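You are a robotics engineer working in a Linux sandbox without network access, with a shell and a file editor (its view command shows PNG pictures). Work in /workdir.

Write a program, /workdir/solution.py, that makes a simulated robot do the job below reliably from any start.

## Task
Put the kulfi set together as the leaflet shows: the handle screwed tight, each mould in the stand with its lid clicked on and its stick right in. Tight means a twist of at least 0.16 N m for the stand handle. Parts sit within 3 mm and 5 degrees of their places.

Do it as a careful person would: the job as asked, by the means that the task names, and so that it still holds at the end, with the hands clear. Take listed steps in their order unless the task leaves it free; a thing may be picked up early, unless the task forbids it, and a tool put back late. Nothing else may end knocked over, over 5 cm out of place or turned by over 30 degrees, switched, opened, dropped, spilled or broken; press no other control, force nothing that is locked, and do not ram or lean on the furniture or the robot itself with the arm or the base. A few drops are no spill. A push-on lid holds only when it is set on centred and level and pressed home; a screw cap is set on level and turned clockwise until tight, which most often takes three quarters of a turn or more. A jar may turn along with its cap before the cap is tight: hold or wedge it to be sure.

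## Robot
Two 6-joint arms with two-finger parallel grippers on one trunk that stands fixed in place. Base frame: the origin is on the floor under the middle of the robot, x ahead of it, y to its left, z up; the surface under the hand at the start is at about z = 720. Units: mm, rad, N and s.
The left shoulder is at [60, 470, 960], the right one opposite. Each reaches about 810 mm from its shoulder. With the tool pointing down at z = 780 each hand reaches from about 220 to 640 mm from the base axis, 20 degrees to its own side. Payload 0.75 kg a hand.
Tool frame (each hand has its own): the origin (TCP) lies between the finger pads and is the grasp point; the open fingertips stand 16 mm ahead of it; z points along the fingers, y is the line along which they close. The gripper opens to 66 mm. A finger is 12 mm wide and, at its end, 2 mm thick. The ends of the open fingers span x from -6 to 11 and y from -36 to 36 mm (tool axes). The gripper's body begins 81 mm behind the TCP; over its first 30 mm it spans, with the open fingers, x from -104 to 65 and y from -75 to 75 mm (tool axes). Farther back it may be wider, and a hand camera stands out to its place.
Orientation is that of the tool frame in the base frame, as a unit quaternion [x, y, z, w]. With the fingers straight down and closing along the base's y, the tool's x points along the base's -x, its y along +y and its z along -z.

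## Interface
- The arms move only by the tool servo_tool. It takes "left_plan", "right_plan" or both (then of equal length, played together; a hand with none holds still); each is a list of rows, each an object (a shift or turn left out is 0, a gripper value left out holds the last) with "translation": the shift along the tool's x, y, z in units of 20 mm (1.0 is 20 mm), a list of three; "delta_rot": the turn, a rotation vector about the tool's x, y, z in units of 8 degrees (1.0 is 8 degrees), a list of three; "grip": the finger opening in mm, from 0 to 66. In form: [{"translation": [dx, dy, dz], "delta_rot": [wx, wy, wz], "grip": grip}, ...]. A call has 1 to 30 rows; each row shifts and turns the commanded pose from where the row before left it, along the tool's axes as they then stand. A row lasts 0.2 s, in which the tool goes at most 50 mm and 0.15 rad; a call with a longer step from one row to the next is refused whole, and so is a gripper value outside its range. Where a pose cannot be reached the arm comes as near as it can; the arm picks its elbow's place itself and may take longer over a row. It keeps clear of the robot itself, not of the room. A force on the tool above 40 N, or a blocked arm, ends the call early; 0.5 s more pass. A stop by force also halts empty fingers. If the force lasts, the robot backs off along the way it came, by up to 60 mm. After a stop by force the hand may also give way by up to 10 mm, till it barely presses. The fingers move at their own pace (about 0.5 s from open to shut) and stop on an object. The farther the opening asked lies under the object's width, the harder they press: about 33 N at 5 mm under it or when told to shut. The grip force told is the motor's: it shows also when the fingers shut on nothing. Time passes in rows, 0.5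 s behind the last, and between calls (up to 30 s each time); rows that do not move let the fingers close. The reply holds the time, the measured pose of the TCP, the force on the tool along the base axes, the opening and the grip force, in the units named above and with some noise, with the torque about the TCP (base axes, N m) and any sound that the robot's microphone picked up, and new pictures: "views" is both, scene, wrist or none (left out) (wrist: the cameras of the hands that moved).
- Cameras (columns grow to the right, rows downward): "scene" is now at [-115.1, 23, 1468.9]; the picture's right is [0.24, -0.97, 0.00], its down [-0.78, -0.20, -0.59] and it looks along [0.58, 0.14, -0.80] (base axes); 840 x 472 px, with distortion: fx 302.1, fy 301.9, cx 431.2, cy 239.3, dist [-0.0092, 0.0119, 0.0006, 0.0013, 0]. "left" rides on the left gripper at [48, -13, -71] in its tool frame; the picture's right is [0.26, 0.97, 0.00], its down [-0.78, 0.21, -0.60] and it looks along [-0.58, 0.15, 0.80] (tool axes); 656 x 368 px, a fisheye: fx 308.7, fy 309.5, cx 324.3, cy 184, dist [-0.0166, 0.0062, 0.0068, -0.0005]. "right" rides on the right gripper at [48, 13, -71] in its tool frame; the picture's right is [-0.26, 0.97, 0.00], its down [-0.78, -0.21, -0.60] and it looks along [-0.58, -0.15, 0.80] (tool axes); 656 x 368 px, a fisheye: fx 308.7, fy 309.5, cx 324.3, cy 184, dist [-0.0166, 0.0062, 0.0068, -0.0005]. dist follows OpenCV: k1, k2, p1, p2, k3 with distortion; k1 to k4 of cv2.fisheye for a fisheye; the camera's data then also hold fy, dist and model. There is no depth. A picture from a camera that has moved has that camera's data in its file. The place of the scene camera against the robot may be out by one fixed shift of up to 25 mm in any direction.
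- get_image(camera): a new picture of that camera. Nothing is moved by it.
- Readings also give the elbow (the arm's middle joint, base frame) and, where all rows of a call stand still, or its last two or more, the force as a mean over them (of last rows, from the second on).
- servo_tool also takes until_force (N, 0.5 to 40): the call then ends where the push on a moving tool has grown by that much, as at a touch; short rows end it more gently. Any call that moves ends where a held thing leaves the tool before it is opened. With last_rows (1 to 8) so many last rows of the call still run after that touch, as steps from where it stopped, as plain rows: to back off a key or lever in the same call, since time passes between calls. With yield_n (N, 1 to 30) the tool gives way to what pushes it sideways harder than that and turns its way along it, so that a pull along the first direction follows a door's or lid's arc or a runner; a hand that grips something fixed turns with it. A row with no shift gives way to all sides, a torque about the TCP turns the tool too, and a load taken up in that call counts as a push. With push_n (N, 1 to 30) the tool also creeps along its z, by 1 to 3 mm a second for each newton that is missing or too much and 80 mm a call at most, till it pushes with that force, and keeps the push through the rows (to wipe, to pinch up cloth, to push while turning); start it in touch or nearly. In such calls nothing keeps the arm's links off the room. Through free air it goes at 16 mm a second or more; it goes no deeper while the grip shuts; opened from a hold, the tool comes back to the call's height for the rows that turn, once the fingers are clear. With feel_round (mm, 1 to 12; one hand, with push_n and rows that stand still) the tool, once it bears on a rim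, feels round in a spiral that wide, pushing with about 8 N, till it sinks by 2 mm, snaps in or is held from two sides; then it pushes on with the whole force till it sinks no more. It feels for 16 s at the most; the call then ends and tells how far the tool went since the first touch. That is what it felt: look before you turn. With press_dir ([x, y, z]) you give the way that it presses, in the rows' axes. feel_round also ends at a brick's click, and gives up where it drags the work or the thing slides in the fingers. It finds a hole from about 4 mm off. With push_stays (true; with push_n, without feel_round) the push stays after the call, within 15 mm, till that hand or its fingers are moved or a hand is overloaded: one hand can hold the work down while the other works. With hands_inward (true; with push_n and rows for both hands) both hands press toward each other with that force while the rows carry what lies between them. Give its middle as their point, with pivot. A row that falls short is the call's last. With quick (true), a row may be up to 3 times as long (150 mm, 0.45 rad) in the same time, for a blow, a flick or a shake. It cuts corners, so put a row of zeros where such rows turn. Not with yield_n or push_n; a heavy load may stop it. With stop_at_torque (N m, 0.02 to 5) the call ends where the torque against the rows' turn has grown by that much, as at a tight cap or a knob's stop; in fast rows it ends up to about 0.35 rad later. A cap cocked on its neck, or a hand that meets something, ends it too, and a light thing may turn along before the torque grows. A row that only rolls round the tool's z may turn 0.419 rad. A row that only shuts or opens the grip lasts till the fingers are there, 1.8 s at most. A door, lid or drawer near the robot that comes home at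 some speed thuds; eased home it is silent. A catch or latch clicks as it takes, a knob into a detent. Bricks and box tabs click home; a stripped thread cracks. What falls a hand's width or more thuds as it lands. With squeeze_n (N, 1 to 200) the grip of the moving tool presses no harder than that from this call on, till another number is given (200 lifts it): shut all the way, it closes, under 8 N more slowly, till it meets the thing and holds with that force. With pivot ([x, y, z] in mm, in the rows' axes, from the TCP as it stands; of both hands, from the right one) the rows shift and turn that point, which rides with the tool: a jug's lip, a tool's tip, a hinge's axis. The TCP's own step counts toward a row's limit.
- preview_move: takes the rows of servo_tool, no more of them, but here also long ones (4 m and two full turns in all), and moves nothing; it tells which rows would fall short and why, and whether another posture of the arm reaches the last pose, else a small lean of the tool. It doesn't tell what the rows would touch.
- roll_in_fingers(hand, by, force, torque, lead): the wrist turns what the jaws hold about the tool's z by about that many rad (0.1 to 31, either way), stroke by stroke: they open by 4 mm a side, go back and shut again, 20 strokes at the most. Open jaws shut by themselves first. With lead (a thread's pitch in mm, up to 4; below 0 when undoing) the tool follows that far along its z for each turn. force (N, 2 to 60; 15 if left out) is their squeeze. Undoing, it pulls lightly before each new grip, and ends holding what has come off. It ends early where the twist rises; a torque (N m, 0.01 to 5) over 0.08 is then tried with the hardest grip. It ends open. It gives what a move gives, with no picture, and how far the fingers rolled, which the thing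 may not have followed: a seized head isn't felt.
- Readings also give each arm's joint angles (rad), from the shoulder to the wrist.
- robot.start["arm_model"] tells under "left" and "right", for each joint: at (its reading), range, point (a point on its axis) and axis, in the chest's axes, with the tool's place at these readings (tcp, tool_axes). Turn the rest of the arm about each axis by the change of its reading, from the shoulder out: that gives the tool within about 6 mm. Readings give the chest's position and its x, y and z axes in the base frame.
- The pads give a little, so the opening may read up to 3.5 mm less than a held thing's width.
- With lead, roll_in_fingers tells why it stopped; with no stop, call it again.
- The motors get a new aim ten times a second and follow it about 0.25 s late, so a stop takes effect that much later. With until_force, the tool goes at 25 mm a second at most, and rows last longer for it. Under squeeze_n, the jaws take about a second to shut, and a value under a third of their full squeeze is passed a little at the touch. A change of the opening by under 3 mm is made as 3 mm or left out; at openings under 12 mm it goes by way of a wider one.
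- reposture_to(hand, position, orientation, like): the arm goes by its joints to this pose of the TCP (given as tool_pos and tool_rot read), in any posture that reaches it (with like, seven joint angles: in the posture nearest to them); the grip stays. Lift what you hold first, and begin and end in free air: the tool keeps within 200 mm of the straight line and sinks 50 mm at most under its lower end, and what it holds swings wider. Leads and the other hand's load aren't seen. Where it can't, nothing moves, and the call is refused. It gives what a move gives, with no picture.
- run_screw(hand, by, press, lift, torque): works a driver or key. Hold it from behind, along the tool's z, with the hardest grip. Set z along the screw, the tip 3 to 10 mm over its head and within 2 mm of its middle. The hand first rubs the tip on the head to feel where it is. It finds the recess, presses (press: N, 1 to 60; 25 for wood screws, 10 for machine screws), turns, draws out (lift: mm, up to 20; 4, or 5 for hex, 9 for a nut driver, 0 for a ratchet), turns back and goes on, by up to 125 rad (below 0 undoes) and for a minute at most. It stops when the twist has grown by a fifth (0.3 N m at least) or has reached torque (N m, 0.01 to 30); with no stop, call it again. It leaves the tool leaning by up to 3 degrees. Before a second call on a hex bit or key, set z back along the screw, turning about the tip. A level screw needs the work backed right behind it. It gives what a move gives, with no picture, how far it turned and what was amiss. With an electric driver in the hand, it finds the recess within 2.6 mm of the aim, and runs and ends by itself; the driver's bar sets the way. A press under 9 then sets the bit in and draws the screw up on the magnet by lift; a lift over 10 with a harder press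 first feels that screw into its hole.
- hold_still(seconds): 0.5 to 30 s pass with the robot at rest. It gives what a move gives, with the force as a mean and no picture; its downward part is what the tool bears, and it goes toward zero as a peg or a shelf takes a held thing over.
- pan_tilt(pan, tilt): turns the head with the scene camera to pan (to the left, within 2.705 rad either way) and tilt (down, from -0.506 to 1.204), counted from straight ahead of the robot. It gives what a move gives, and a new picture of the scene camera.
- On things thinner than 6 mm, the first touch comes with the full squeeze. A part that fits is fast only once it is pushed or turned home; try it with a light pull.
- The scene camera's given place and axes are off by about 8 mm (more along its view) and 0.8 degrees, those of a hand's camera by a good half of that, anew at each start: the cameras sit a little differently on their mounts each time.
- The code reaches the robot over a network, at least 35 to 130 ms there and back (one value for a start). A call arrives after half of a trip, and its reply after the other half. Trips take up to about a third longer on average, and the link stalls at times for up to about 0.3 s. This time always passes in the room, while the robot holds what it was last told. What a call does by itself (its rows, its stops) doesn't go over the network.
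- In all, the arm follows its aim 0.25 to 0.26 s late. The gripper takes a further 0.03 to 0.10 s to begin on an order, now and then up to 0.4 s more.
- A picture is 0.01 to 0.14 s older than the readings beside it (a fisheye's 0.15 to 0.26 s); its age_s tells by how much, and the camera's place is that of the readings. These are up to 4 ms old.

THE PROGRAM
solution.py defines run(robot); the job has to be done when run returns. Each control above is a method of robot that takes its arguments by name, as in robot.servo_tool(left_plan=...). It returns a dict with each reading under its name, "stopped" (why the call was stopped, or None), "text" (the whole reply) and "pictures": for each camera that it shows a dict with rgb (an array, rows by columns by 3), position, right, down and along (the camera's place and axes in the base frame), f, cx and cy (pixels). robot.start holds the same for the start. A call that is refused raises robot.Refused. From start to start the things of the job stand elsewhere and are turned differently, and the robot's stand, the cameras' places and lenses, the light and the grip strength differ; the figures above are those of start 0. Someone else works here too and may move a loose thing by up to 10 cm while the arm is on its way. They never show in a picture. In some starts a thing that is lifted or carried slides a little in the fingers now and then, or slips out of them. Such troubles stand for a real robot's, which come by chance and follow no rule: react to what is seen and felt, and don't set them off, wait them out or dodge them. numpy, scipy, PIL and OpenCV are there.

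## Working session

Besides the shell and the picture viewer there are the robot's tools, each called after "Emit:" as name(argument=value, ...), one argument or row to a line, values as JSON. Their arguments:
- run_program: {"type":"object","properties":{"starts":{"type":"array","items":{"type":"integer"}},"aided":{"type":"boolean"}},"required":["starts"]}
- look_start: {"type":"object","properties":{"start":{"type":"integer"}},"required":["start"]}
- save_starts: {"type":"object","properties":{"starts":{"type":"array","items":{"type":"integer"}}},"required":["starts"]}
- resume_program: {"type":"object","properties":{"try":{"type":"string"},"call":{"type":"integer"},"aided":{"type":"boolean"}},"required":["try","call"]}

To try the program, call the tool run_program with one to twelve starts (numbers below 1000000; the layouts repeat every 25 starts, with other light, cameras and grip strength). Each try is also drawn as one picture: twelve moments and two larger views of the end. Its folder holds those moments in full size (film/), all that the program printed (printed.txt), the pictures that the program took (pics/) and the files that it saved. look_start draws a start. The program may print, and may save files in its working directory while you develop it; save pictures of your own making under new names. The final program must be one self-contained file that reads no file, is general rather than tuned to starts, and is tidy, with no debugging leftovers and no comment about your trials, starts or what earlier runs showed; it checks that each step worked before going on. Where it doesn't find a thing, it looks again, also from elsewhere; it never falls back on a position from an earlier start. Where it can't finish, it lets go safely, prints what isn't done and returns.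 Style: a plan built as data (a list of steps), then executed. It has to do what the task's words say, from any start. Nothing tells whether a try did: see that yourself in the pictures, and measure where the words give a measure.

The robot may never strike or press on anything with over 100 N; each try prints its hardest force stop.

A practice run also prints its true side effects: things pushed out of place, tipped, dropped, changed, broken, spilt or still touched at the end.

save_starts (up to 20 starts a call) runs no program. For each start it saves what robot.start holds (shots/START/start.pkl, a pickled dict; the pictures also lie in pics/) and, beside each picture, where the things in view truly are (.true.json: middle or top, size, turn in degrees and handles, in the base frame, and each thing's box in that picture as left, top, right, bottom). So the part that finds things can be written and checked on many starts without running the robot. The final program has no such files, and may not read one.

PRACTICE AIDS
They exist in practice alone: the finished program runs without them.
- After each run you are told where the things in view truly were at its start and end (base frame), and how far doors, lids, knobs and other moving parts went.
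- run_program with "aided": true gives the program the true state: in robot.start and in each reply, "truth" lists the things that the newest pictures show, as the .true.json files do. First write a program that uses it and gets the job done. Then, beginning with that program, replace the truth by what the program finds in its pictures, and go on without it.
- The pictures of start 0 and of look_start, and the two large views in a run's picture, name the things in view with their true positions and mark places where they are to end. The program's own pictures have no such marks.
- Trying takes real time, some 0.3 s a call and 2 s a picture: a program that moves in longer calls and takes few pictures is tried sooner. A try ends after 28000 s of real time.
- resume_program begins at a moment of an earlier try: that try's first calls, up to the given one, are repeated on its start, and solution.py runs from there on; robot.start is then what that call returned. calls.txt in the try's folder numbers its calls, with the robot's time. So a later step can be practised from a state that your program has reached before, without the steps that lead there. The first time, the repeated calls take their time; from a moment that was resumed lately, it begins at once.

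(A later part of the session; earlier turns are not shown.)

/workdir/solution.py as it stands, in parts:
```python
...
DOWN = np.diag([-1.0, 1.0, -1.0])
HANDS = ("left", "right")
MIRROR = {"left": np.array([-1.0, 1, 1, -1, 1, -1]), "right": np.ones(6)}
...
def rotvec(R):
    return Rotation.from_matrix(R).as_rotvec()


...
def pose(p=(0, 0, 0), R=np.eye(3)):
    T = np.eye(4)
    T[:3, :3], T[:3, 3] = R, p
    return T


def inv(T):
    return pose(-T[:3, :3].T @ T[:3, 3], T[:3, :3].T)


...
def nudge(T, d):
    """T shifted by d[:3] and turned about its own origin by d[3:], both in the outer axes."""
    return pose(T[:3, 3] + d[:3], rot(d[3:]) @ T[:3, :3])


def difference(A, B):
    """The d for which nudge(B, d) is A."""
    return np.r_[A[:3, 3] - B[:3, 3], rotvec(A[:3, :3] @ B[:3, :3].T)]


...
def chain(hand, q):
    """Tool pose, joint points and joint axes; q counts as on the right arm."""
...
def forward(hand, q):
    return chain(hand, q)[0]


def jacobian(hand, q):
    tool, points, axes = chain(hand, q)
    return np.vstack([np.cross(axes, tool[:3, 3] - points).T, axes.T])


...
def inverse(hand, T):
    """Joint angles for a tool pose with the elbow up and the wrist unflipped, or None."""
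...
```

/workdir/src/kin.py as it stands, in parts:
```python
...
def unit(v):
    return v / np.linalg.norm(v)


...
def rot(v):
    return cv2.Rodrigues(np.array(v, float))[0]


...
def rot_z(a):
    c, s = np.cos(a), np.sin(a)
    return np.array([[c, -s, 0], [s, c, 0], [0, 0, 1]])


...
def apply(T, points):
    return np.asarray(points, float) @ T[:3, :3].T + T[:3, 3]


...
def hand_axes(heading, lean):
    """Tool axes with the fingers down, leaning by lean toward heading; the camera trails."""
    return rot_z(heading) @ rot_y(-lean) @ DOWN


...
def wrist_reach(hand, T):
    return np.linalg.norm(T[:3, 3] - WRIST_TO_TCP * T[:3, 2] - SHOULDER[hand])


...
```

```bash
cd /workdir; cat > build.sh <<'E'
#!/bin/bash
# usage: build.sh file1 file2 ... (in src/, without .py)
cd /workdir; : > solution.py
for f in "$@"; do grep -v '#dev$' src/$f.py >> solution.py; printf '\n\n' >> solution.py; done
python3 -m py_compile solution.py
E
chmod +x build.sh
cat > src/exp0.py <<'E'
import pickle
np.set_printoptions(precision=2,suppress=True,linewidth=170)
def readT(r,h): return pose(r[h+'_tool_pos'],Rotation.from_quat(r[h+'_tool_rot']).as_matrix())
def readq(r,h):
    q=np.delete(r[h+'_joint angles'],2)*MIRROR[h]; q0=q.copy()
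    for _ in range(2):
        T,P,A=chain(h,q); J=jacobian(h,q)
        Je=np.zeros((3,6)); Je[:,:2]=np.cross(A[:2],P[2]-P[0]).T
        d=difference(readT(r,h),T)
        M=np.vstack([J[:3]/0.1,J[3:]/0.0008,Je/0.1,np.eye(6)/0.0004])
        b=np.r_[d[:3]/0.1,d[3:]/0.0008,(r[h+'_elbow']-P[2])/0.1,(q0-q)/0.0004]
        q=q+np.linalg.lstsq(M,b,rcond=None)[0]
    return q
class Dev:
    def __init__(s,robot):
        s.robot=robot; s.r=robot.start; s.cmd={h:forward(h,readq(s.r,h)) for h in HANDS}; s.log=[]
    def rows(s,h,Ts):
        rows=[];C=s.cmd[h]
        for T in Ts:
            D=inv(C)@T
            rows.append(dict(translation=(D[:3,3]/20).tolist(),delta_rot=(rotvec(D[:3,:3])/np.radians(8)).tolist())); C=T
        return rows
    def move(s,h,T,views='none',step=30,grip=None,tail=1,tag='',**kw):
        d=difference(T,s.cmd[h])
        n=int(max(1,np.ceil(np.linalg.norm(d[:3])/step),np.ceil(np.linalg.norm(d[3:])/0.12)))
        Ts=[nudge(s.cmd[h],d*(i+1)/n) for i in range(n)]
        assert all(inverse(h,t) is not None for t in Ts),('reach',T)
        rows=s.rows(h,Ts)
        if grip is not None: rows[0]['grip']=grip
        s.r=s.robot.servo_tool(**{h+'_plan':rows+[{}]*tail,'views':views},**kw)
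        s.cmd[h]=T
        s.log.append(dict(tag=tag,h=h,qc=inverse(h,T),q=readq(s.r,h),r=s.r,qs={k:readq(s.r,k) for k in HANDS}))
        if s.r['stopped']: print('STOP',s.r['stopped'])
        return s.r
    def pic(s,cam,tag=''):
        r=s.robot.get_image(camera=cam)
        s.log.append(dict(tag=tag,h=cam,r=r,qs={k:readq(s.r,k) for k in HANDS}))
    def save(s): pickle.dump(s.log,open('log.pkl','wb'))
E
cat > src/exp1.py <<'E'
def run(robot):
    D=Dev(robot); rng=np.random.default_rng(1)
    print(robot.preview_move(left_plan=[dict(translation=[0,0,1.0])]))
    print(robot.preview_move(left_plan=[dict(translation=[-30,0,1.0])])['text'])
    h='left'
    T0=pose([480,189,900],DOWN); D.move(h,T0); q0=inverse(h,T0)
    band=np.array([5,15,13,6,10,5])*1e-3
    for k in list(range(0,20))+list(range(20,-20,-1))+list(range(-20,1)):
        D.move(h,forward(h,q0+band*k*0.12),tag='ramp')
    for rep in range(6):
        q1=q0+rng.normal(size=6)*0.03
        D.move(h,forward(h,q1),tag='pre')
        amp=[2.0,-1.7,1.45,-1.25,1.1,-1.0,0.9,-0.8,0.6,0]
        Ts=[forward(h,q1+band*a) for a in amp for _ in range(1+rep//2)]
        D.r=robot.servo_tool(left_plan=D.rows(h,Ts)); D.cmd[h]=Ts[-1]
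        D.move(h,Ts[-1],tag='dither')
    D.save()
E
./build.sh kin exp0 exp1
```

```text
(no output)
```

Emit:
run_program(
  starts=[0],
)

```text
start 0: the program crashed; ended at 92 s after 92 calls; force stops 0; side effects: none; picture: runs/003_start0/film.png
truly, at the start (base frame, mm): kulfi stand middle [466.0, 189.0, 754.0], turned -113.0 degrees; kulfi mould middle [270.0, 291.0, 765.0], turned 1.0 degrees; kulfi stick middle [603.0, 35.0, 785.0], turned -121.0 degrees; kulfi mould middle [276.0, 373.0, 765.0], turned 137.0 degrees; kulfi stick middle [578.0, -8.0, 785.0], turned -121.0 degrees; kulfi mould middle [392.0, 331.0, 765.0], turned -141.0 degrees; kulfi stick middle [552.0, -51.0, 785.0], turned -121.0 degrees; kulfi mould middle [349.0, 504.0, 765.0], turned 122.0 degrees; kulfi stick middle [525.0, -92.0, 785.0], turned -121.0 degrees; mould lid middle [269.0, 37.0, 731.0], turned -55.0 degrees; mould lid middle [286.0, -73.0, 731.0], turned -88.0 degrees; mould lid middle [400.0, 4.0, 731.0], turned -97.0 degrees; mould lid middle [412.0, -134.0, 731.0], turned -80.0 degrees; stand handle middle [540.0, 377.0, 785.0], turned -69.0 degrees; stick block middle [565.0, -28.0, 740.0], turned -121.0 degrees
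truly, at the end (base frame, mm): kulfi stand middle [466.0, 189.0, 754.0], turned -113.0 degrees; kulfi mould middle [270.0, 291.0, 765.0], turned 1.0 degrees; kulfi stick middle [603.0, 35.0, 785.0], turned -121.0 degrees; kulfi mould middle [276.0, 373.0, 765.0], turned 137.0 degrees; kulfi stick middle [578.0, -8.0, 785.0], turned -121.0 degrees; kulfi mould middle [392.0, 331.0, 765.0], turned -141.0 degrees; kulfi stick middle [552.0, -51.0, 785.0], turned -121.0 degrees; kulfi mould middle [349.0, 504.0, 765.0], turned 122.0 degrees; kulfi stick middle [525.0, -92.0, 785.0], turned -121.0 degrees; mould lid middle [269.0, 37.0, 731.0], turned -55.0 degrees; mould lid middle [286.0, -73.0, 731.0], turned -88.0 degrees; mould lid middle [400.0, 4.0, 731.0], turned -97.0 degrees; mould lid middle [412.0, -134.0, 731.0], turned -80.0 degrees; stand handle middle [540.0, 377.0, 785.0], turned -69.0 degrees; stick block middle [565.0, -28.0, 740.0], turned -121.0 degrees; leaflet middle [800.0, 110.0, 853.0], turned -87.0 degrees
{'stopped': None, 'text': 'every row is in reach', 'every row is in reach': '', 'pictures': {}}
left hand would fall short: row 1 (row 1: the arm is stretched; short by 445.0 mm and 0.0 rad; no clear posture reaches the last pose from here)
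Traceback (most recent call last):
  File "solution.py", line 176, in run
    D.r=robot.servo_tool(left_plan=D.rows(h,Ts)); D.cmd[h]=Ts[-1]
        ~~~~~~~~~~~~~~~~^^^^^^^^^^^^^^^^^^^^^^^^
Refused: row 3 steps farther than a row can; nothing moved
```

```bash
cd /workdir; python3 - <<'E'
import pickle,glob,numpy as np
np.set_printoptions(precision=1,suppress=True,linewidth=170)
d=sorted(glob.glob('runs/*'))[-1]; print(open(d+'/printed.txt').read()[:1500])
L=pickle.load(open(d+'/log.pkl','rb'))
q0=L[0]['qc']
for i,l in enumerate(L):
    if l['tag']=='ramp' and (i<22 or i%2): print((l['qc']-l['q'])*1000,(l['q']-q0)*1000,l['r']['left_force'])
    elif l['tag']!='ramp': print(l['tag'],(l['qc']-l['q'])*1000,l['r']['left_force'])
E
```

```text
{'stopped': None, 'text': 'every row is in reach', 'every row is in reach': '', 'pictures': {}}
left hand would fall short: row 1 (row 1: the arm is stretched; short by 445.0 mm and 0.0 rad; no clear posture reaches the last pose from here)
Traceback (most recent call last):
  File "solution.py", line 176, in run
    D.r=robot.servo_tool(left_plan=D.rows(h,Ts)); D.cmd[h]=Ts[-1]
        ~~~~~~~~~~~~~~~~^^^^^^^^^^^^^^^^^^^^^^^^
Refused: row 3 steps farther than a row can; nothing moved
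Traceback (most recent call last):
  File "<stdin>", line 4, in <module>
FileNotFoundError: [Errno 2] No such file or directory: 'runs/003_start0/log.pkl'
```

```bash
cd /workdir; cat > src/exp1.py <<'E'
def run(robot):
    D=Dev(robot)
    try: go(robot,D)
    finally: D.save()
def go(robot,D):
    rng=np.random.default_rng(1)
    h='left'
    T0=pose([480,189,900],DOWN); D.move(h,T0); q0=inverse(h,T0)
    band=np.array([5,15,13,6,10,5])*1e-3
    for k in list(range(0,16))+list(range(16,-16,-1))+list(range(-16,1,2)):
        D.move(h,forward(h,q0+band*k*0.12),tag='ramp')
    for rep in range(6):
        q1=q0+rng.normal(size=6)*0.03
        D.move(h,forward(h,q1),tag='pre')
        amp=[1.0,1.8,0,-1.6,0,1.45,0,-1.25,0,1.1,-1.0,0.9,-0.8,0.6,0]
        Ts=[forward(h,q1+band*a*[1,1,-1,1,1,1]) for a in amp for _ in range(1+rep//3)]
        D.r=robot.servo_tool(left_plan=D.rows(h,Ts)); D.cmd[h]=Ts[-1]
        D.move(h,Ts[-1],tag='dither')
E
./build.sh kin exp0 exp1
```

```text
(no output)
```

Emit:
run_program(
  starts=[0],
)

```text
start 0: the program ran to its end; ended at 101 s after 76 calls; force stops 0; side effects: none; picture: runs/004_start0/film.png
truly, at the start (base frame, mm): kulfi stand middle [466.0, 189.0, 754.0], turned -113.0 degrees; kulfi mould middle [270.0, 291.0, 765.0], turned 1.0 degrees; kulfi stick middle [603.0, 35.0, 785.0], turned -121.0 degrees; kulfi mould middle [276.0, 373.0, 765.0], turned 137.0 degrees; kulfi stick middle [578.0, -8.0, 785.0], turned -121.0 degrees; kulfi mould middle [392.0, 331.0, 765.0], turned -141.0 degrees; kulfi stick middle [552.0, -51.0, 785.0], turned -121.0 degrees; kulfi mould middle [349.0, 504.0, 765.0], turned 122.0 degrees; kulfi stick middle [525.0, -92.0, 785.0], turned -121.0 degrees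; mould lid middle [269.0, 37.0, 731.0], turned -55.0 degrees; mould lid middle [286.0, -73.0, 731.0], turned -88.0 degrees; mould lid middle [400.0, 4.0, 731.0], turned -97.0 degrees; mould lid middle [412.0, -134.0, 731.0], turned -80.0 degrees; stand handle middle [540.0, 377.0, 785.0], turned -69.0 degrees; stick block middle [565.0, -28.0, 740.0], turned -121.0 degrees
truly, at the end (base frame, mm): kulfi stand middle [466.0, 189.0, 754.0], turned -113.0 degrees; kulfi mould middle [270.0, 291.0, 765.0], turned 1.0 degrees; kulfi stick middle [603.0, 35.0, 785.0], turned -121.0 degrees; kulfi mould middle [276.0, 373.0, 765.0], turned 137.0 degrees; kulfi stick middle [578.0, -8.0, 785.0], turned -121.0 degrees; kulfi mould middle [392.0, 331.0, 765.0], turned -141.0 degrees; kulfi stick middle [552.0, -51.0, 785.0], turned -121.0 degrees; kulfi mould middle [349.0, 504.0, 765.0], turned 122.0 degrees; kulfi stick middle [525.0, -92.0, 785.0], turned -121.0 degrees; mould lid middle [269.0, 37.0, 731.0], turned -55.0 degrees; mould lid middle [286.0, -73.0, 731.0], turned -88.0 degrees; mould lid middle [400.0, 4.0, 731.0], turned -97.0 degrees; mould lid middle [412.0, -134.0, 731.0], turned -80.0 degrees; stand handle middle [540.0, 377.0, 785.0], turned -69.0 degrees; stick block middle [565.0, -28.0, 740.0], turned -121.0 degrees; leaflet middle [800.0, 110.0, 853.0], turned -87.0 degrees
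```

```bash
cd /workdir; python3 - <<'E'
import pickle,glob,numpy as np
np.set_printoptions(precision=1,suppress=True,linewidth=170)
d=sorted(glob.glob('runs/*'))[-1]; print(open(d+'/printed.txt').read()[:1500])
L=pickle.load(open(d+'/log.pkl','rb'))
q0=L[0]['qc']
for i,l in enumerate(L):
    if l['tag']=='ramp': print((l['qc']-l['q'])*1000,(l['q']-q0)*1000)
    elif l['tag']!='ramp': print(l['tag'],(l['qc']-l['q'])*1000,l['r']['left_force'])
E
```

```text
 [-2.5  1.   2.8 -3.2 -9.  -4.4] [-10.1, 7.3, -0.8]
[-2.5  1.   2.8 -3.2 -9.  -4.4] [ 2.5 -1.  -2.8  3.2  9.   4.4]
[-1.8  2.7  4.4 -2.7 -6.6 -3.8] [ 2.4 -0.9 -2.8  3.4  7.8  4.4]
[-1.1 -1.   5.9 -2.1 -8.1 -3.2] [ 2.3  4.6 -2.8  3.6 10.5  4.4]
[-0.4  0.7  7.6 -1.6 -4.8 -2.6] [ 2.2  4.7 -2.9  3.7  8.4  4.4]
[-0.3 -1.   9.5 -0.3 -6.  -2.1] [ 2.7  8.2 -3.2  3.2 10.8  4.5]
[ 0.2  0.7  9.8  0.5 -1.6 -1.5] [ 2.8  8.3 -2.   3.1  7.6  4.5]
[ 1.   1.7 10.8 -4.6 -4.1 -1. ] [ 2.6  9.1 -1.4  9.  11.3  4.6]
[ 1.6  3.4 10.6 -4.  -0.6 -0.4] [2.6 9.2 0.3 9.  9.  4.6]
[ 2.1 -0.3  8.2 -3.6 -7.9  0.2] [ 2.7 14.7  4.3  9.4 17.5  4.6]
[ 3.1  1.6  9.8 -2.7 -3.6  0.9] [ 2.3 14.6  4.2  9.2 14.4  4.5]
[ 3.8 -1.3 11.9 -7.2 -7.7  1.4] [ 2.2 19.3  3.7 14.4 19.7  4.6]
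[ 4.4  0.5 12.3 -6.4 -2.7  2. ] [ 2.2 19.3  4.9 14.3 15.9  4.6]
[ 4.9  2.5  4.6 -5.5  3.1  2.6] [ 2.3 19.1 14.1 14.2 11.3  4.6]
[ 4.7  3.5  4.1 -4.6  4.4  3. ] [ 3.1 19.9 16.2 13.9 11.2  4.8]
[ 5.4  2.9  4.9 -8.9  0.7  3.9] [ 3.  22.3 16.9 19.  16.1  4.5]
[ 2.1 -0.2  6.8 -3.4 -3.4  2.7] [ 6.9 27.2 16.6 14.2 21.4  6.3]
[ 2.7  1.6  8.3 -2.7 -2.2  3.3] [ 6.9 27.2 16.6 14.2 21.4  6.3]
[ 2.  -0.6  6.1 -3.3 -8.2  2.6] [ 7.  27.6 17.3 14.1 26.2  6.4]
[ 1.4 -2.4  4.5 -4.3 -7.5  2.1] [ 7.  27.6 17.4 14.4 24.3  6.3]
[  0.8  -4.4   6.7  -5.  -12.8   1. ] [ 7.  27.8 13.5 14.3 28.4  6.8]
[ 0.2 -6.8  6.3 -5.5 -0.4  0.8] [ 7.  28.4 12.4 14.1 14.8  6.4]
[-0.5 -8.5  4.7 -6.5 -6.8  0.2] [ 7.1 28.3 12.4 14.4 20.   6.4]
[ -1.2 -10.3   4.5  -7.4  -5.7  -0.4] [ 7.2 28.3 11.1 14.6 17.7  6.4]
[ -1.8 -12.1   2.9  -8.1  -6.9  -1. ] [ 7.2 28.3 11.1 14.6 17.7  6.4]
[ -1.9 -13.6   2.   -6.   -0.9  -1.6] [ 6.7 28.  10.5 11.8 10.5  6.4]
[ -2.7 -15.7   3.5  -6.9  -6.3  -2.3] [ 6.9 28.3  7.4 11.9 14.7  6.5]
[ -3.1 -17.7   3.6  -4.6  -4.1  -2.6] [ 6.7 28.5  5.7  8.9 11.3  6.2]
[ -3.5 -19.3   3.1  -5.2  -8.4  -3.2] [ 6.5 28.3  4.7  8.8 14.4  6.2]
[ -4.2 -21.1   1.5  -6.1  -5.8  -2.2] [ 6.6 28.3  4.8  9.  10.6  4.6]
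[ -1.5 -23.4   4.5  -8.1  -9.3   0.4] [ 3.3 28.8  0.1 10.2 12.9  1.4]
[ -2.3 -25.1   2.8  -7.2  -1.6   0.1] [ 3.5 28.7  0.4  8.7  4.   1.1]
[ -3.1 -25.7   0.4  -7.8  -4.8  -0.6] [ 3.7 27.5  1.1  8.5  6.   1.2]
[ -3.5 -23.4  -0.1  -6.6  -4.4  -1.3] [ 3.5 23.4  0.1  6.6  4.4  1.3]
[ -4.1 -24.7   1.2  -7.4  -9.2  -1.9] [ 3.5 22.9 -2.8  6.6  8.   1.3]
[ -4.2 -25.1   0.1  -6.6  -6.2  -2.5] [ 3.  21.5 -3.2  5.2  3.8  1.3]
[ -4.7 -25.2  -1.6  -5.3  -7.4  -3.1] [ 2.9 19.8 -3.1  3.1  3.8  1.3]
[ -4.8 -27.2   3.3  -4.6  -6.8  -3.7] [ 2.4 20.  -9.6  1.7  2.   1.3]
[ -5.3 -28.6   2.3  -5.3  -8.2  -4.3] [  2.3  19.6 -10.1   1.7   2.2   1.3]
[ -5.4 -28.4   2.4  -6.6  -9.5  -4.8] [  1.8  17.6 -11.8   2.3   2.3   1.2]
[ -3.2 -23.3   0.8  -8.2  -5.1  -0.8] [ -1.   10.7 -11.7   3.2  -3.3  -3.4]
[ -3.8 -24.1   1.3  -7.7  -3.5  -1. ] [ -1.    9.7 -13.8   1.9  -6.1  -3.8]
[ -4.6 -25.6   2.4  -8.5  -6.7  -1.6] [ -0.8   9.4 -16.5   2.   -4.1  -3.8]
[ -3.9 -24.7   1.   -9.   -7.4  -2. ] [ -2.1   6.7 -16.6   1.8  -4.6  -4. ]
[ -4.7 -26.6   3.6  -8.5  -9.6  -2.7] [ -1.9   6.8 -20.8   0.5  -3.6  -3.9]
[ -4.  -27.    2.3  -8.6 -11.3  -1.5] [ -3.2   5.4 -21.   -0.1  -3.1  -5.7]
[ -4.5 -26.5   7.4  -7.3 -12.3  -2.2] [ -3.3   3.1 -27.7  -2.   -3.3  -5.6]
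[ -4.8 -25.9   6.2  -8.2  -8.6  -2.7] [ -3.6   0.7 -28.   -1.9  -8.2  -5.7]
[ -5.1 -25.2   6.4  -7.6  -6.1  -1.7] [ -3.9  -1.8 -29.8  -3.2 -11.9  -7.3]
[ -4.9 -26.4   4.2  -8.4  -8.5  -2.1] [ -4.7  -2.4 -29.1  -3.1 -10.7  -7.5]
[ -3.7 -22.5   7.4  -5.   -6.2  -1. ] [ -4.7  -2.7 -29.2  -5.  -10.6  -7.4]
[ -2.6 -18.9  10.5  -3.7  -3.8   0.1] [ -4.6  -2.7 -29.2  -4.9 -10.6  -7.3]
[ -1.4 -15.3  11.7  -3.5  -7.3   1.4] [ -4.6  -2.7 -27.3  -3.7  -4.7  -7.4]
[ -0.5 -11.7  10.5  -1.9  -5.5   2.6] [ -4.3  -2.7 -23.   -3.8  -4.1  -7.4]
[ 0.3 -8.  13.  -6.  -6.   3.9] [ -3.9  -2.8 -22.4   1.7  -1.2  -7.5]
[ 1.7 -4.4 15.9 -4.7 -6.5  5.2] [ -4.1  -2.8 -22.1   1.8   1.7  -7.6]
[ 2.7 -0.6  6.5 -2.8 -3.   6.3] [-3.9 -3.  -9.6  1.3  0.6 -7.5]
[ 3.2  2.9  9.6 -1.6 -3.5  5.8] [-3.2 -2.9 -9.6  1.6  3.5 -5.8]
pre [ 5.3  5.2  9.7 -9.2 -4.2  8.8] [-0.9, -0.1, 3.0]
dither [-0.1 -9.4  8.7 -6.3 -7.  -0.1] [5.2, -2.2, -0.1]
pre [ -5.4 -17.8   9.7  -1.5  -6.7   3. ] [7.7, -4.3, -1.5]
dither [-2.7 -8.6  6.7 -3.4 -8.2 -2.4] [-2.4, 1.3, -1.4]
pre [ -6.1 -22.6  -4.3  -5.5  -4.3  -4.9] [1.3, -0.6, -3.8]
dither [-1.9 -9.   6.3 -5.1 -4.3 -3.3] [1.3, -1.8, -0.4]
pre [ -3.9 -12.9  10.6 -11.3  -3.6   4.5] [7.5, -4.6, 0.0]
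dither [ -1.2  -9.   10.2  -5.4 -14.    0.8] [-2.1, 1.5, -0.1]
pre [ -2.3 -25.5   6.3  -9.   -9.5   0. ] [7.5, -5.1, -2.0]
dither [ 0.5 -8.1  1.2 -7.4 -9.6  3.3] [-6.1, 5.3, -3.0]
pre [-1.1  4.2 -1.8 -3.7 -3.2  1.4] [-9.3, 5.3, -1.3]
dither [-0.9 -9.1  6.1 -4.3 -2.1 -2.5] [7.7, -4.7, 0.9]
```

```bash
cd /workdir
cat > src/exp1.py <<'E'
def run(robot):
    D=Dev(robot)
    try: go(robot,D)
    finally: D.save()
def go(robot,D):
    rng=np.random.default_rng(1)
    h='left'
    C=np.array([466,189,760.])
    cam=np.array([48,-13,-71.]); view=unit(np.array([-0.58,0.15,0.8])+np.array([0,0,0.55]))
    n=0
    while n<36:
        R=hand_axes(rng.uniform(-2.2,1.0),rng.uniform(-0.35,0.6))@rot([rng.uniform(-.2,.2),0,0])
        p=C-R@(cam+view*rng.uniform(170,290))
        T=pose(p,R)
        if p[2]<850 or inverse(h,T) is None or wrist_reach(h,T)>595 or (p[1]>290 and p[0]>450 and p[2]<900): continue
        D.move(h,nudge(D.cmd[h],np.array([0,0,0,0,0,0.])) if n==0 else pose([440,200,930],D.cmd[h][:3,:3] if inverse(h,pose([440,200,930],D.cmd[h][:3,:3])) is not None else DOWN))
        try: D.move(h,T,'wrist',tail=3,tag='cal')
        except AssertionError: continue
        n+=1
    T0=pose([450,189,880],DOWN); D.move(h,T0); q0=inverse(h,T0)
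    for k in list(range(0,12))+list(range(12,-6,-1)):
        D.move(h,nudge(T0,np.array([k,0,0,0,0,0.])),'wrist',tail=3,tag='ramp')
    for k in range(12):
        D.move(h,nudge(T0,np.array([-5,0,-k*3,0,0,0.])),'wrist',tail=3,tag='ramp')
    D.move(h,pose([400,150,1000],DOWN))
    for g in (50,35,20,8,0,66): D.move(h,D.cmd[h],'wrist',grip=g,tail=4,tag='grip')
    D.move('right',pose([330,-110,1020],hand_axes(1.2,0.9)))
    for a in (0.6,0,-0.8,-1.57,-2.3,-3.0):
        D.move(h,pose([400,150,950],hand_axes(a,0)),tail=3); D.pic('right','body')
E
./build.sh kin exp0 exp1
```

```text
(no output)
```

Emit:
run_program(
  starts=[0],
)

```text
start 0: the program ran to its end; ended at 249 s after 135 calls; force stops 0; side effects: none; picture: runs/005_start0/film.png
truly, at the start (base frame, mm): kulfi stand middle [466.0, 189.0, 754.0], turned -113.0 degrees; kulfi mould middle [270.0, 291.0, 765.0], turned 1.0 degrees; kulfi stick middle [603.0, 35.0, 785.0], turned -121.0 degrees; kulfi mould middle [276.0, 373.0, 765.0], turned 137.0 degrees; kulfi stick middle [578.0, -8.0, 785.0], turned -121.0 degrees; kulfi mould middle [392.0, 331.0, 765.0], turned -141.0 degrees; kulfi stick middle [552.0, -51.0, 785.0], turned -121.0 degrees; kulfi mould middle [349.0, 504.0, 765.0], turned 122.0 degrees; kulfi stick middle [525.0, -92.0, 785.0], turned -121.0 degrees; mould lid middle [269.0, 37.0, 731.0], turned -55.0 degrees; mould lid middle [286.0, -73.0, 731.0], turned -88.0 degrees; mould lid middle [400.0, 4.0, 731.0], turned -97.0 degrees; mould lid middle [412.0, -134.0, 731.0], turned -80.0 degrees; stand handle middle [540.0, 377.0, 785.0], turned -69.0 degrees; stick block middle [565.0, -28.0, 740.0], turned -121.0 degrees
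truly, at the end (base frame, mm): kulfi stand middle [466.0, 189.0, 754.0], turned -113.0 degrees; kulfi mould middle [270.0, 291.0, 765.0], turned 1.0 degrees; kulfi stick middle [603.0, 35.0, 785.0], turned -121.0 degrees; kulfi mould middle [276.0, 373.0, 765.0], turned 137.0 degrees; kulfi stick middle [578.0, -8.0, 785.0], turned -121.0 degrees; kulfi mould middle [392.0, 331.0, 765.0], turned -141.0 degrees; kulfi stick middle [552.0, -51.0, 785.0], turned -121.0 degrees; kulfi mould middle [349.0, 504.0, 765.0], turned 122.0 degrees; kulfi stick middle [525.0, -92.0, 785.0], turned -121.0 degrees; mould lid middle [269.0, 37.0, 731.0], turned -55.0 degrees; mould lid middle [286.0, -73.0, 731.0], turned -88.0 degrees; mould lid middle [400.0, 4.0, 731.0], turned -97.0 degrees; mould lid middle [412.0, -134.0, 731.0], turned -80.0 degrees; stand handle middle [540.0, 377.0, 785.0], turned -69.0 degrees; stick block middle [565.0, -28.0, 740.0], turned -121.0 degrees; leaflet middle [800.0, 110.0, 853.0], turned -87.0 degrees
```

```bash
cd /workdir
cat > src/cam.py <<'E'
from kin import *  #dev
# ---------------------------------------------------------------- pictures

class Picture:
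    """One picture with its lens; camera axes are right, down, along."""

    def __init__(self, data):
        self.rgb = np.asarray(data["rgb"])
        self.height, self.width = self.rgb.shape[:2]
        self.focal = np.array([data["f"], data.get("fy", data["f"])])
        self.centre = np.array([data["cx"], data["cy"]])
        self.dist = np.array(data["dist"], float)
        self.fisheye = data["model"] == "fisheye"
        axes = np.column_stack([data["right"], data["down"], data["along"]])
        self.given = pose(data["position"], Rotation.from_matrix(axes).as_matrix())

    def project(self, X):
        """Pixels of points given in the camera's axes."""
        k = self.dist
        if self.fisheye:
            r = np.maximum(np.hypot(X[..., 0], X[..., 1]), 1e-9)
            t = np.minimum(np.arctan2(r, X[..., 2]), 1.5)
            t2 = t * t
            scale = t * (1 + t2 * (k[0] + t2 * (k[1] + t2 * (k[2] + t2 * k[3])))) / r
            return X[..., :2] * scale[..., None] * self.focal + self.centre
        xy = X[..., :2] / np.maximum(X[..., 2:], 1e-6)
        return self._distort(xy) * self.focal + self.centre

    def _distort(self, xy):
        k, x, y = self.dist, xy[..., 0], xy[..., 1]
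        r2 = x * x + y * y
        radial = 1 + r2 * (k[0] + r2 * (k[1] + r2 * k[4]))
        return np.stack([x * radial + 2 * k[2] * x * y + k[3] * (r2 + 2 * x * x),
                         y * radial + k[2] * (r2 + 2 * y * y) + 2 * k[3] * x * y], -1)

    def rays(self, uv):
        """Unit rays in the camera's axes through pixels."""
        seen = (np.asarray(uv, float) - self.centre) / self.focal
        k = self.dist
        if self.fisheye:
            bent = np.maximum(np.linalg.norm(seen, axis=-1, keepdims=True), 1e-9)
            t = bent
            for _ in range(6):
                t2 = t * t
                t = bent / (1 + t2 * (k[0] + t2 * (k[1] + t2 * (k[2] + t2 * k[3]))))
            return np.concatenate([seen / bent * np.sin(t), np.cos(t)], -1)
        xy = seen
        for _ in range(6):
            xy = xy + seen - self._distort(xy)
        d = np.concatenate([xy, np.ones_like(xy[..., :1])], -1)
        return d / np.linalg.norm(d, axis=-1, keepdims=True)
E
cat > dv.py <<'E'
import sys,pickle,glob,json,os
sys.path.insert(0,'/workdir/src')
from cam import *
np.set_printoptions(precision=2,suppress=True,linewidth=170)
def circ(c,r,n=60):
    a=np.linspace(0,2*np.pi,n+1); return np.c_[c[0]+r*np.cos(a),c[1]+r*np.sin(a),np.full(n+1,c[2])]
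def line(a,b,n=20): return np.linspace(a,b,n)
def bgr(P,sc=1,gain=1.0):
    im=np.clip(P.rgb[...,::-1]*gain,0,255).astype(np.uint8)
    return cv2.resize(im,None,fx=sc,fy=sc,interpolation=cv2.INTER_CUBIC)
def poly(im,uv,sc,col=(0,255,0)):
    cv2.polylines(im,[np.round(((uv+0.5)*sc-0.5)*16).astype(np.int32)],False,col,1,cv2.LINE_AA,4)
def dots(im,uv,sc,col=(0,255,0),r=1):
    for p in uv: cv2.circle(im,tuple(np.round(((p+0.5)*sc-0.5)*16).astype(int)),int(16*r),col,-1,cv2.LINE_AA,4)
def grid(ims,cols):
    h=max(i.shape[0] for i in ims); w=max(i.shape[1] for i in ims)
    ims=[cv2.copyMakeBorder(i,0,h-i.shape[0],0,w-i.shape[1],0) for i in ims]
    while len(ims)%cols: ims.append(ims[0]*0)
    return np.vstack([np.hstack(ims[i:i+cols]) for i in range(0,len(ims),cols)])
def lastrun(): return sorted(glob.glob('/workdir/runs/*'),key=lambda s:int(os.path.basename(s).split('_')[0]))[-1]
E
python3 - <<'E'
from dv import *
L=pickle.load(open('runs/005_start0/log.pkl','rb'))
S=pose([466,189,720],rot_z(np.radians(-113)))
ims=[]
for l in [l for l in L if l['tag']=='cal'][:6]:
    P=Picture(l['r']['pictures']['left']); im=bgr(P,1.3,1.3)
    M=inv(P.given)@S
    cs=[line([73*a,73*b,3],[73*c,73*d,3]) for a,b,c,d in((1,1,1,-1),(1,-1,-1,-1),(-1,-1,-1,1),(-1,1,1,1))]
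    cs+=[circ([48*a,48*b,58],24) for a in(1,-1) for b in (1,-1)]+[circ([0,0,68],4)]
    for c in cs: poly(im,P.project(apply(M,c)),1.3)
    ims.append(im)
cv2.imwrite('v/a.png',grid(ims,2))
ims=[bgr(Picture(l['r']['pictures']['right']),1,2.0) for l in L if l['tag']=='body']
cv2.imwrite('v/b.png',grid(ims,2))
E
```

```text
(no output)
```

View /workdir/v/a.png

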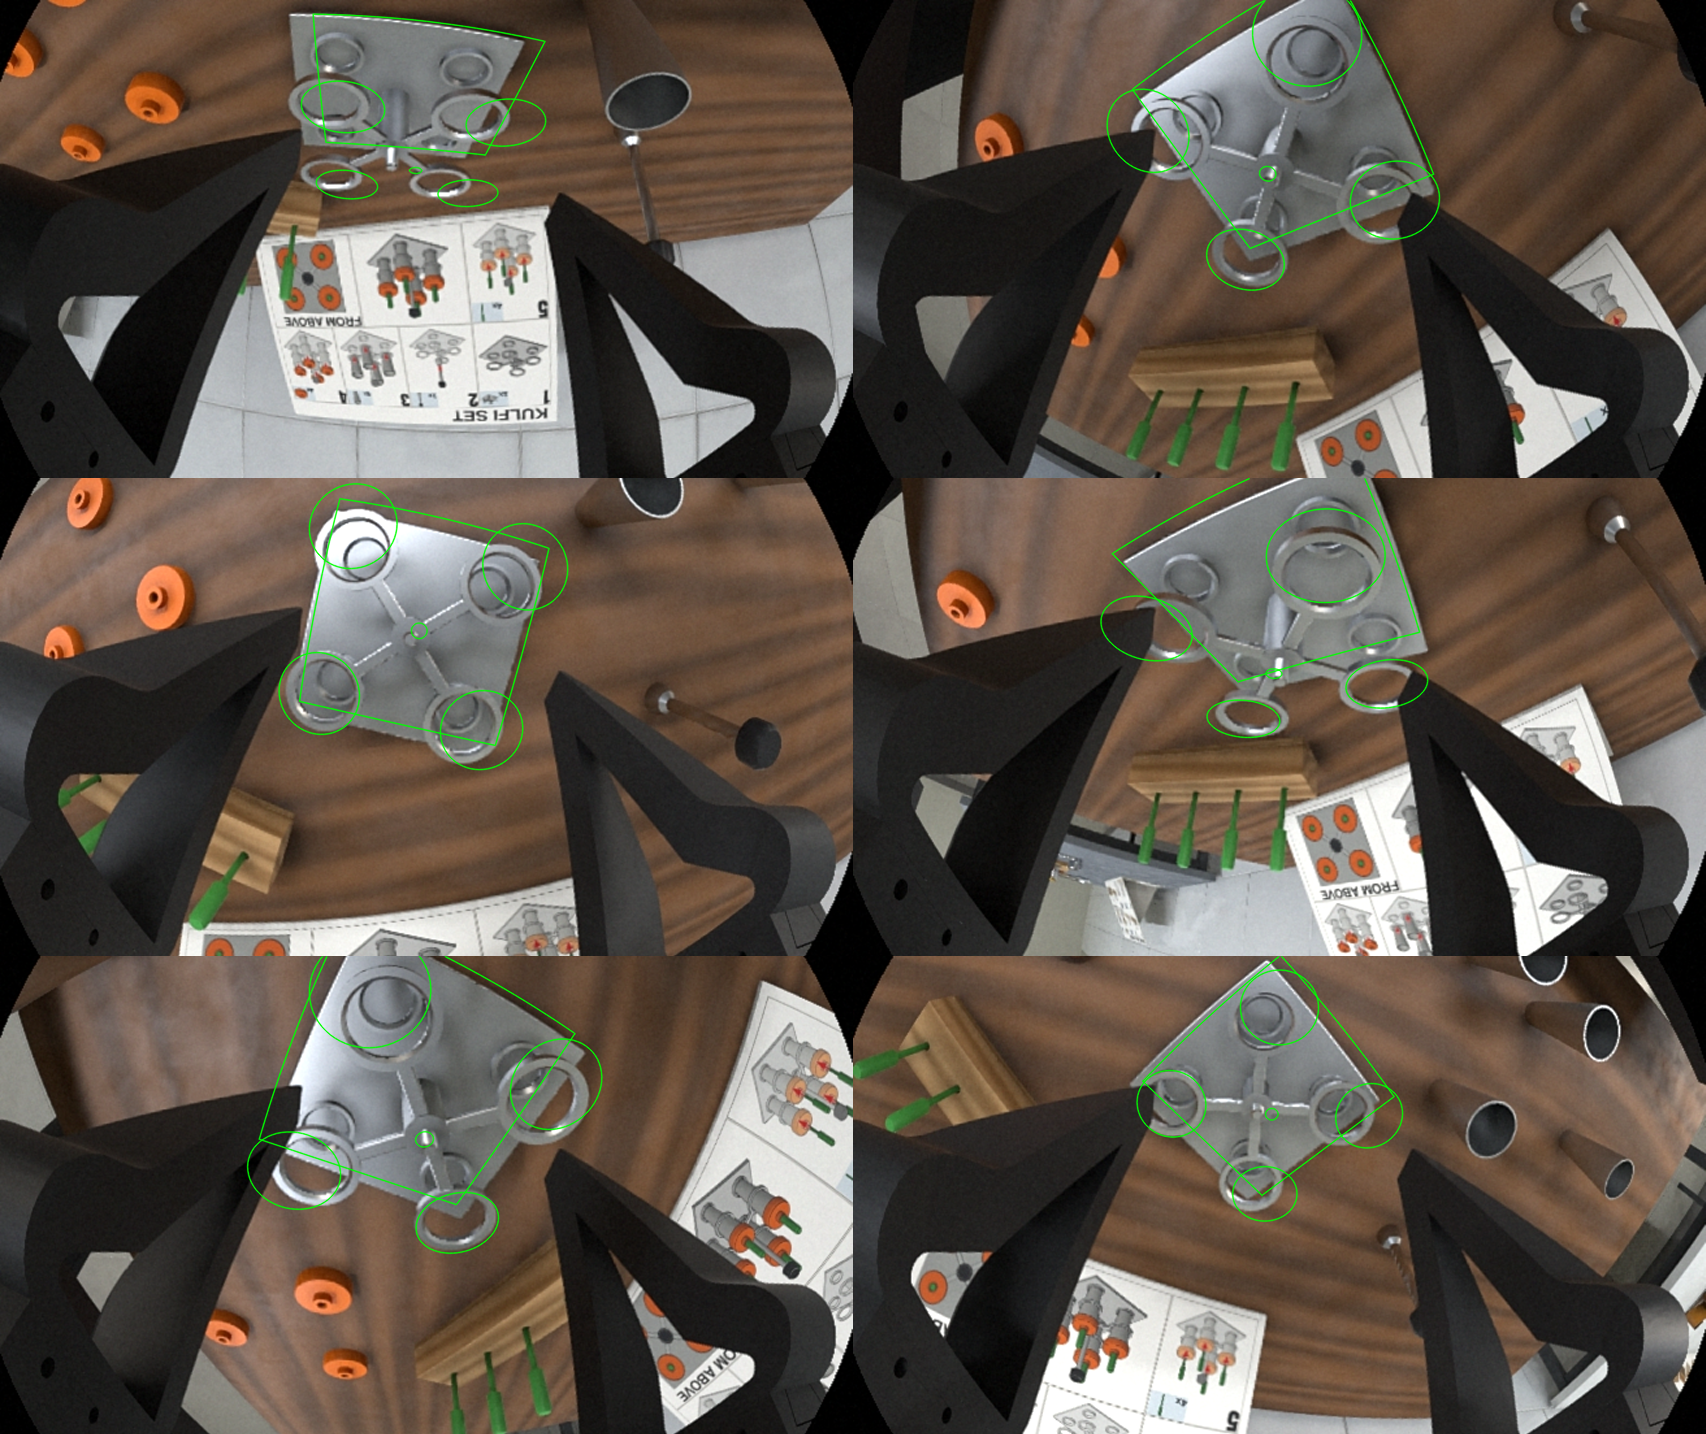

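View /workdir/v/b.png

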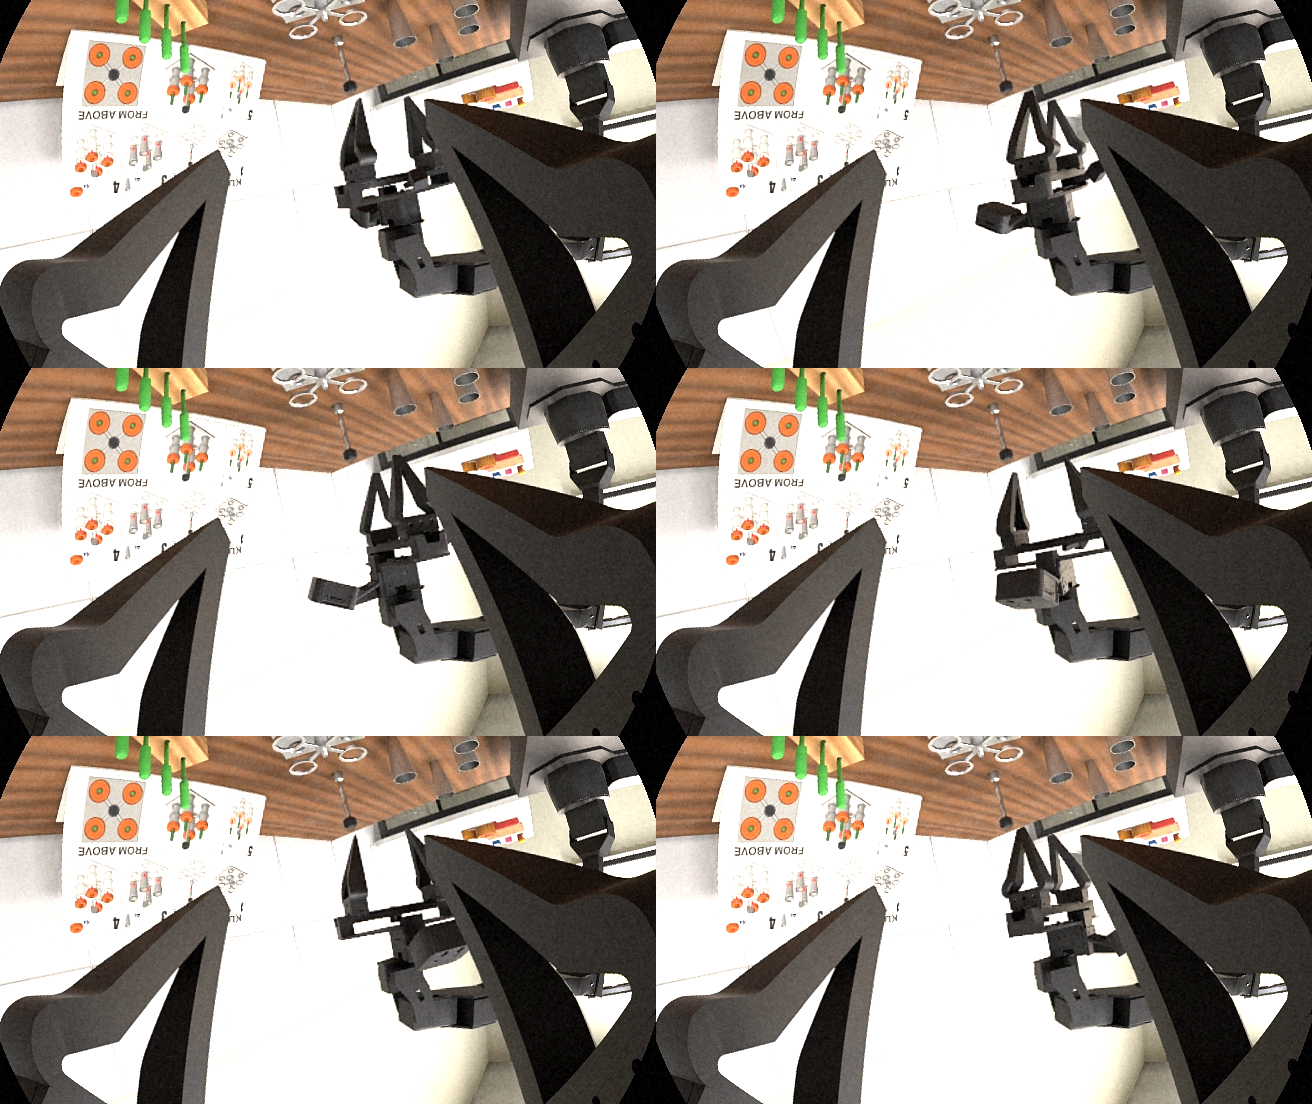

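```bash
cd /workdir; python3 - <<'E'
from dv import *
L=pickle.load(open('runs/005_start0/log.pkl','rb'))
ims=[bgr(Picture(l['r']['pictures']['left']),1,2.2) for l in L if l['tag']=='grip']
print([l['r']['left_gripper_width'] for l in L if l['tag']=='grip'])
cv2.imwrite('v/b.png',grid(ims,2))
im=cv2.imread('runs/002_start0/pics/036_left.png')[0:270,170:470]
im2=cv2.imread('runs/002_start0/pics/037_left.png')[0:270,170:470]
cv2.imwrite('v/a.png',cv2.resize(np.hstack([im,im2]),None,fx=3,fy=3,interpolation=cv2.INTER_CUBIC))
E
```

```text
[50.0, 34.9, 20.2, 7.9, 0.0, 65.9]
```

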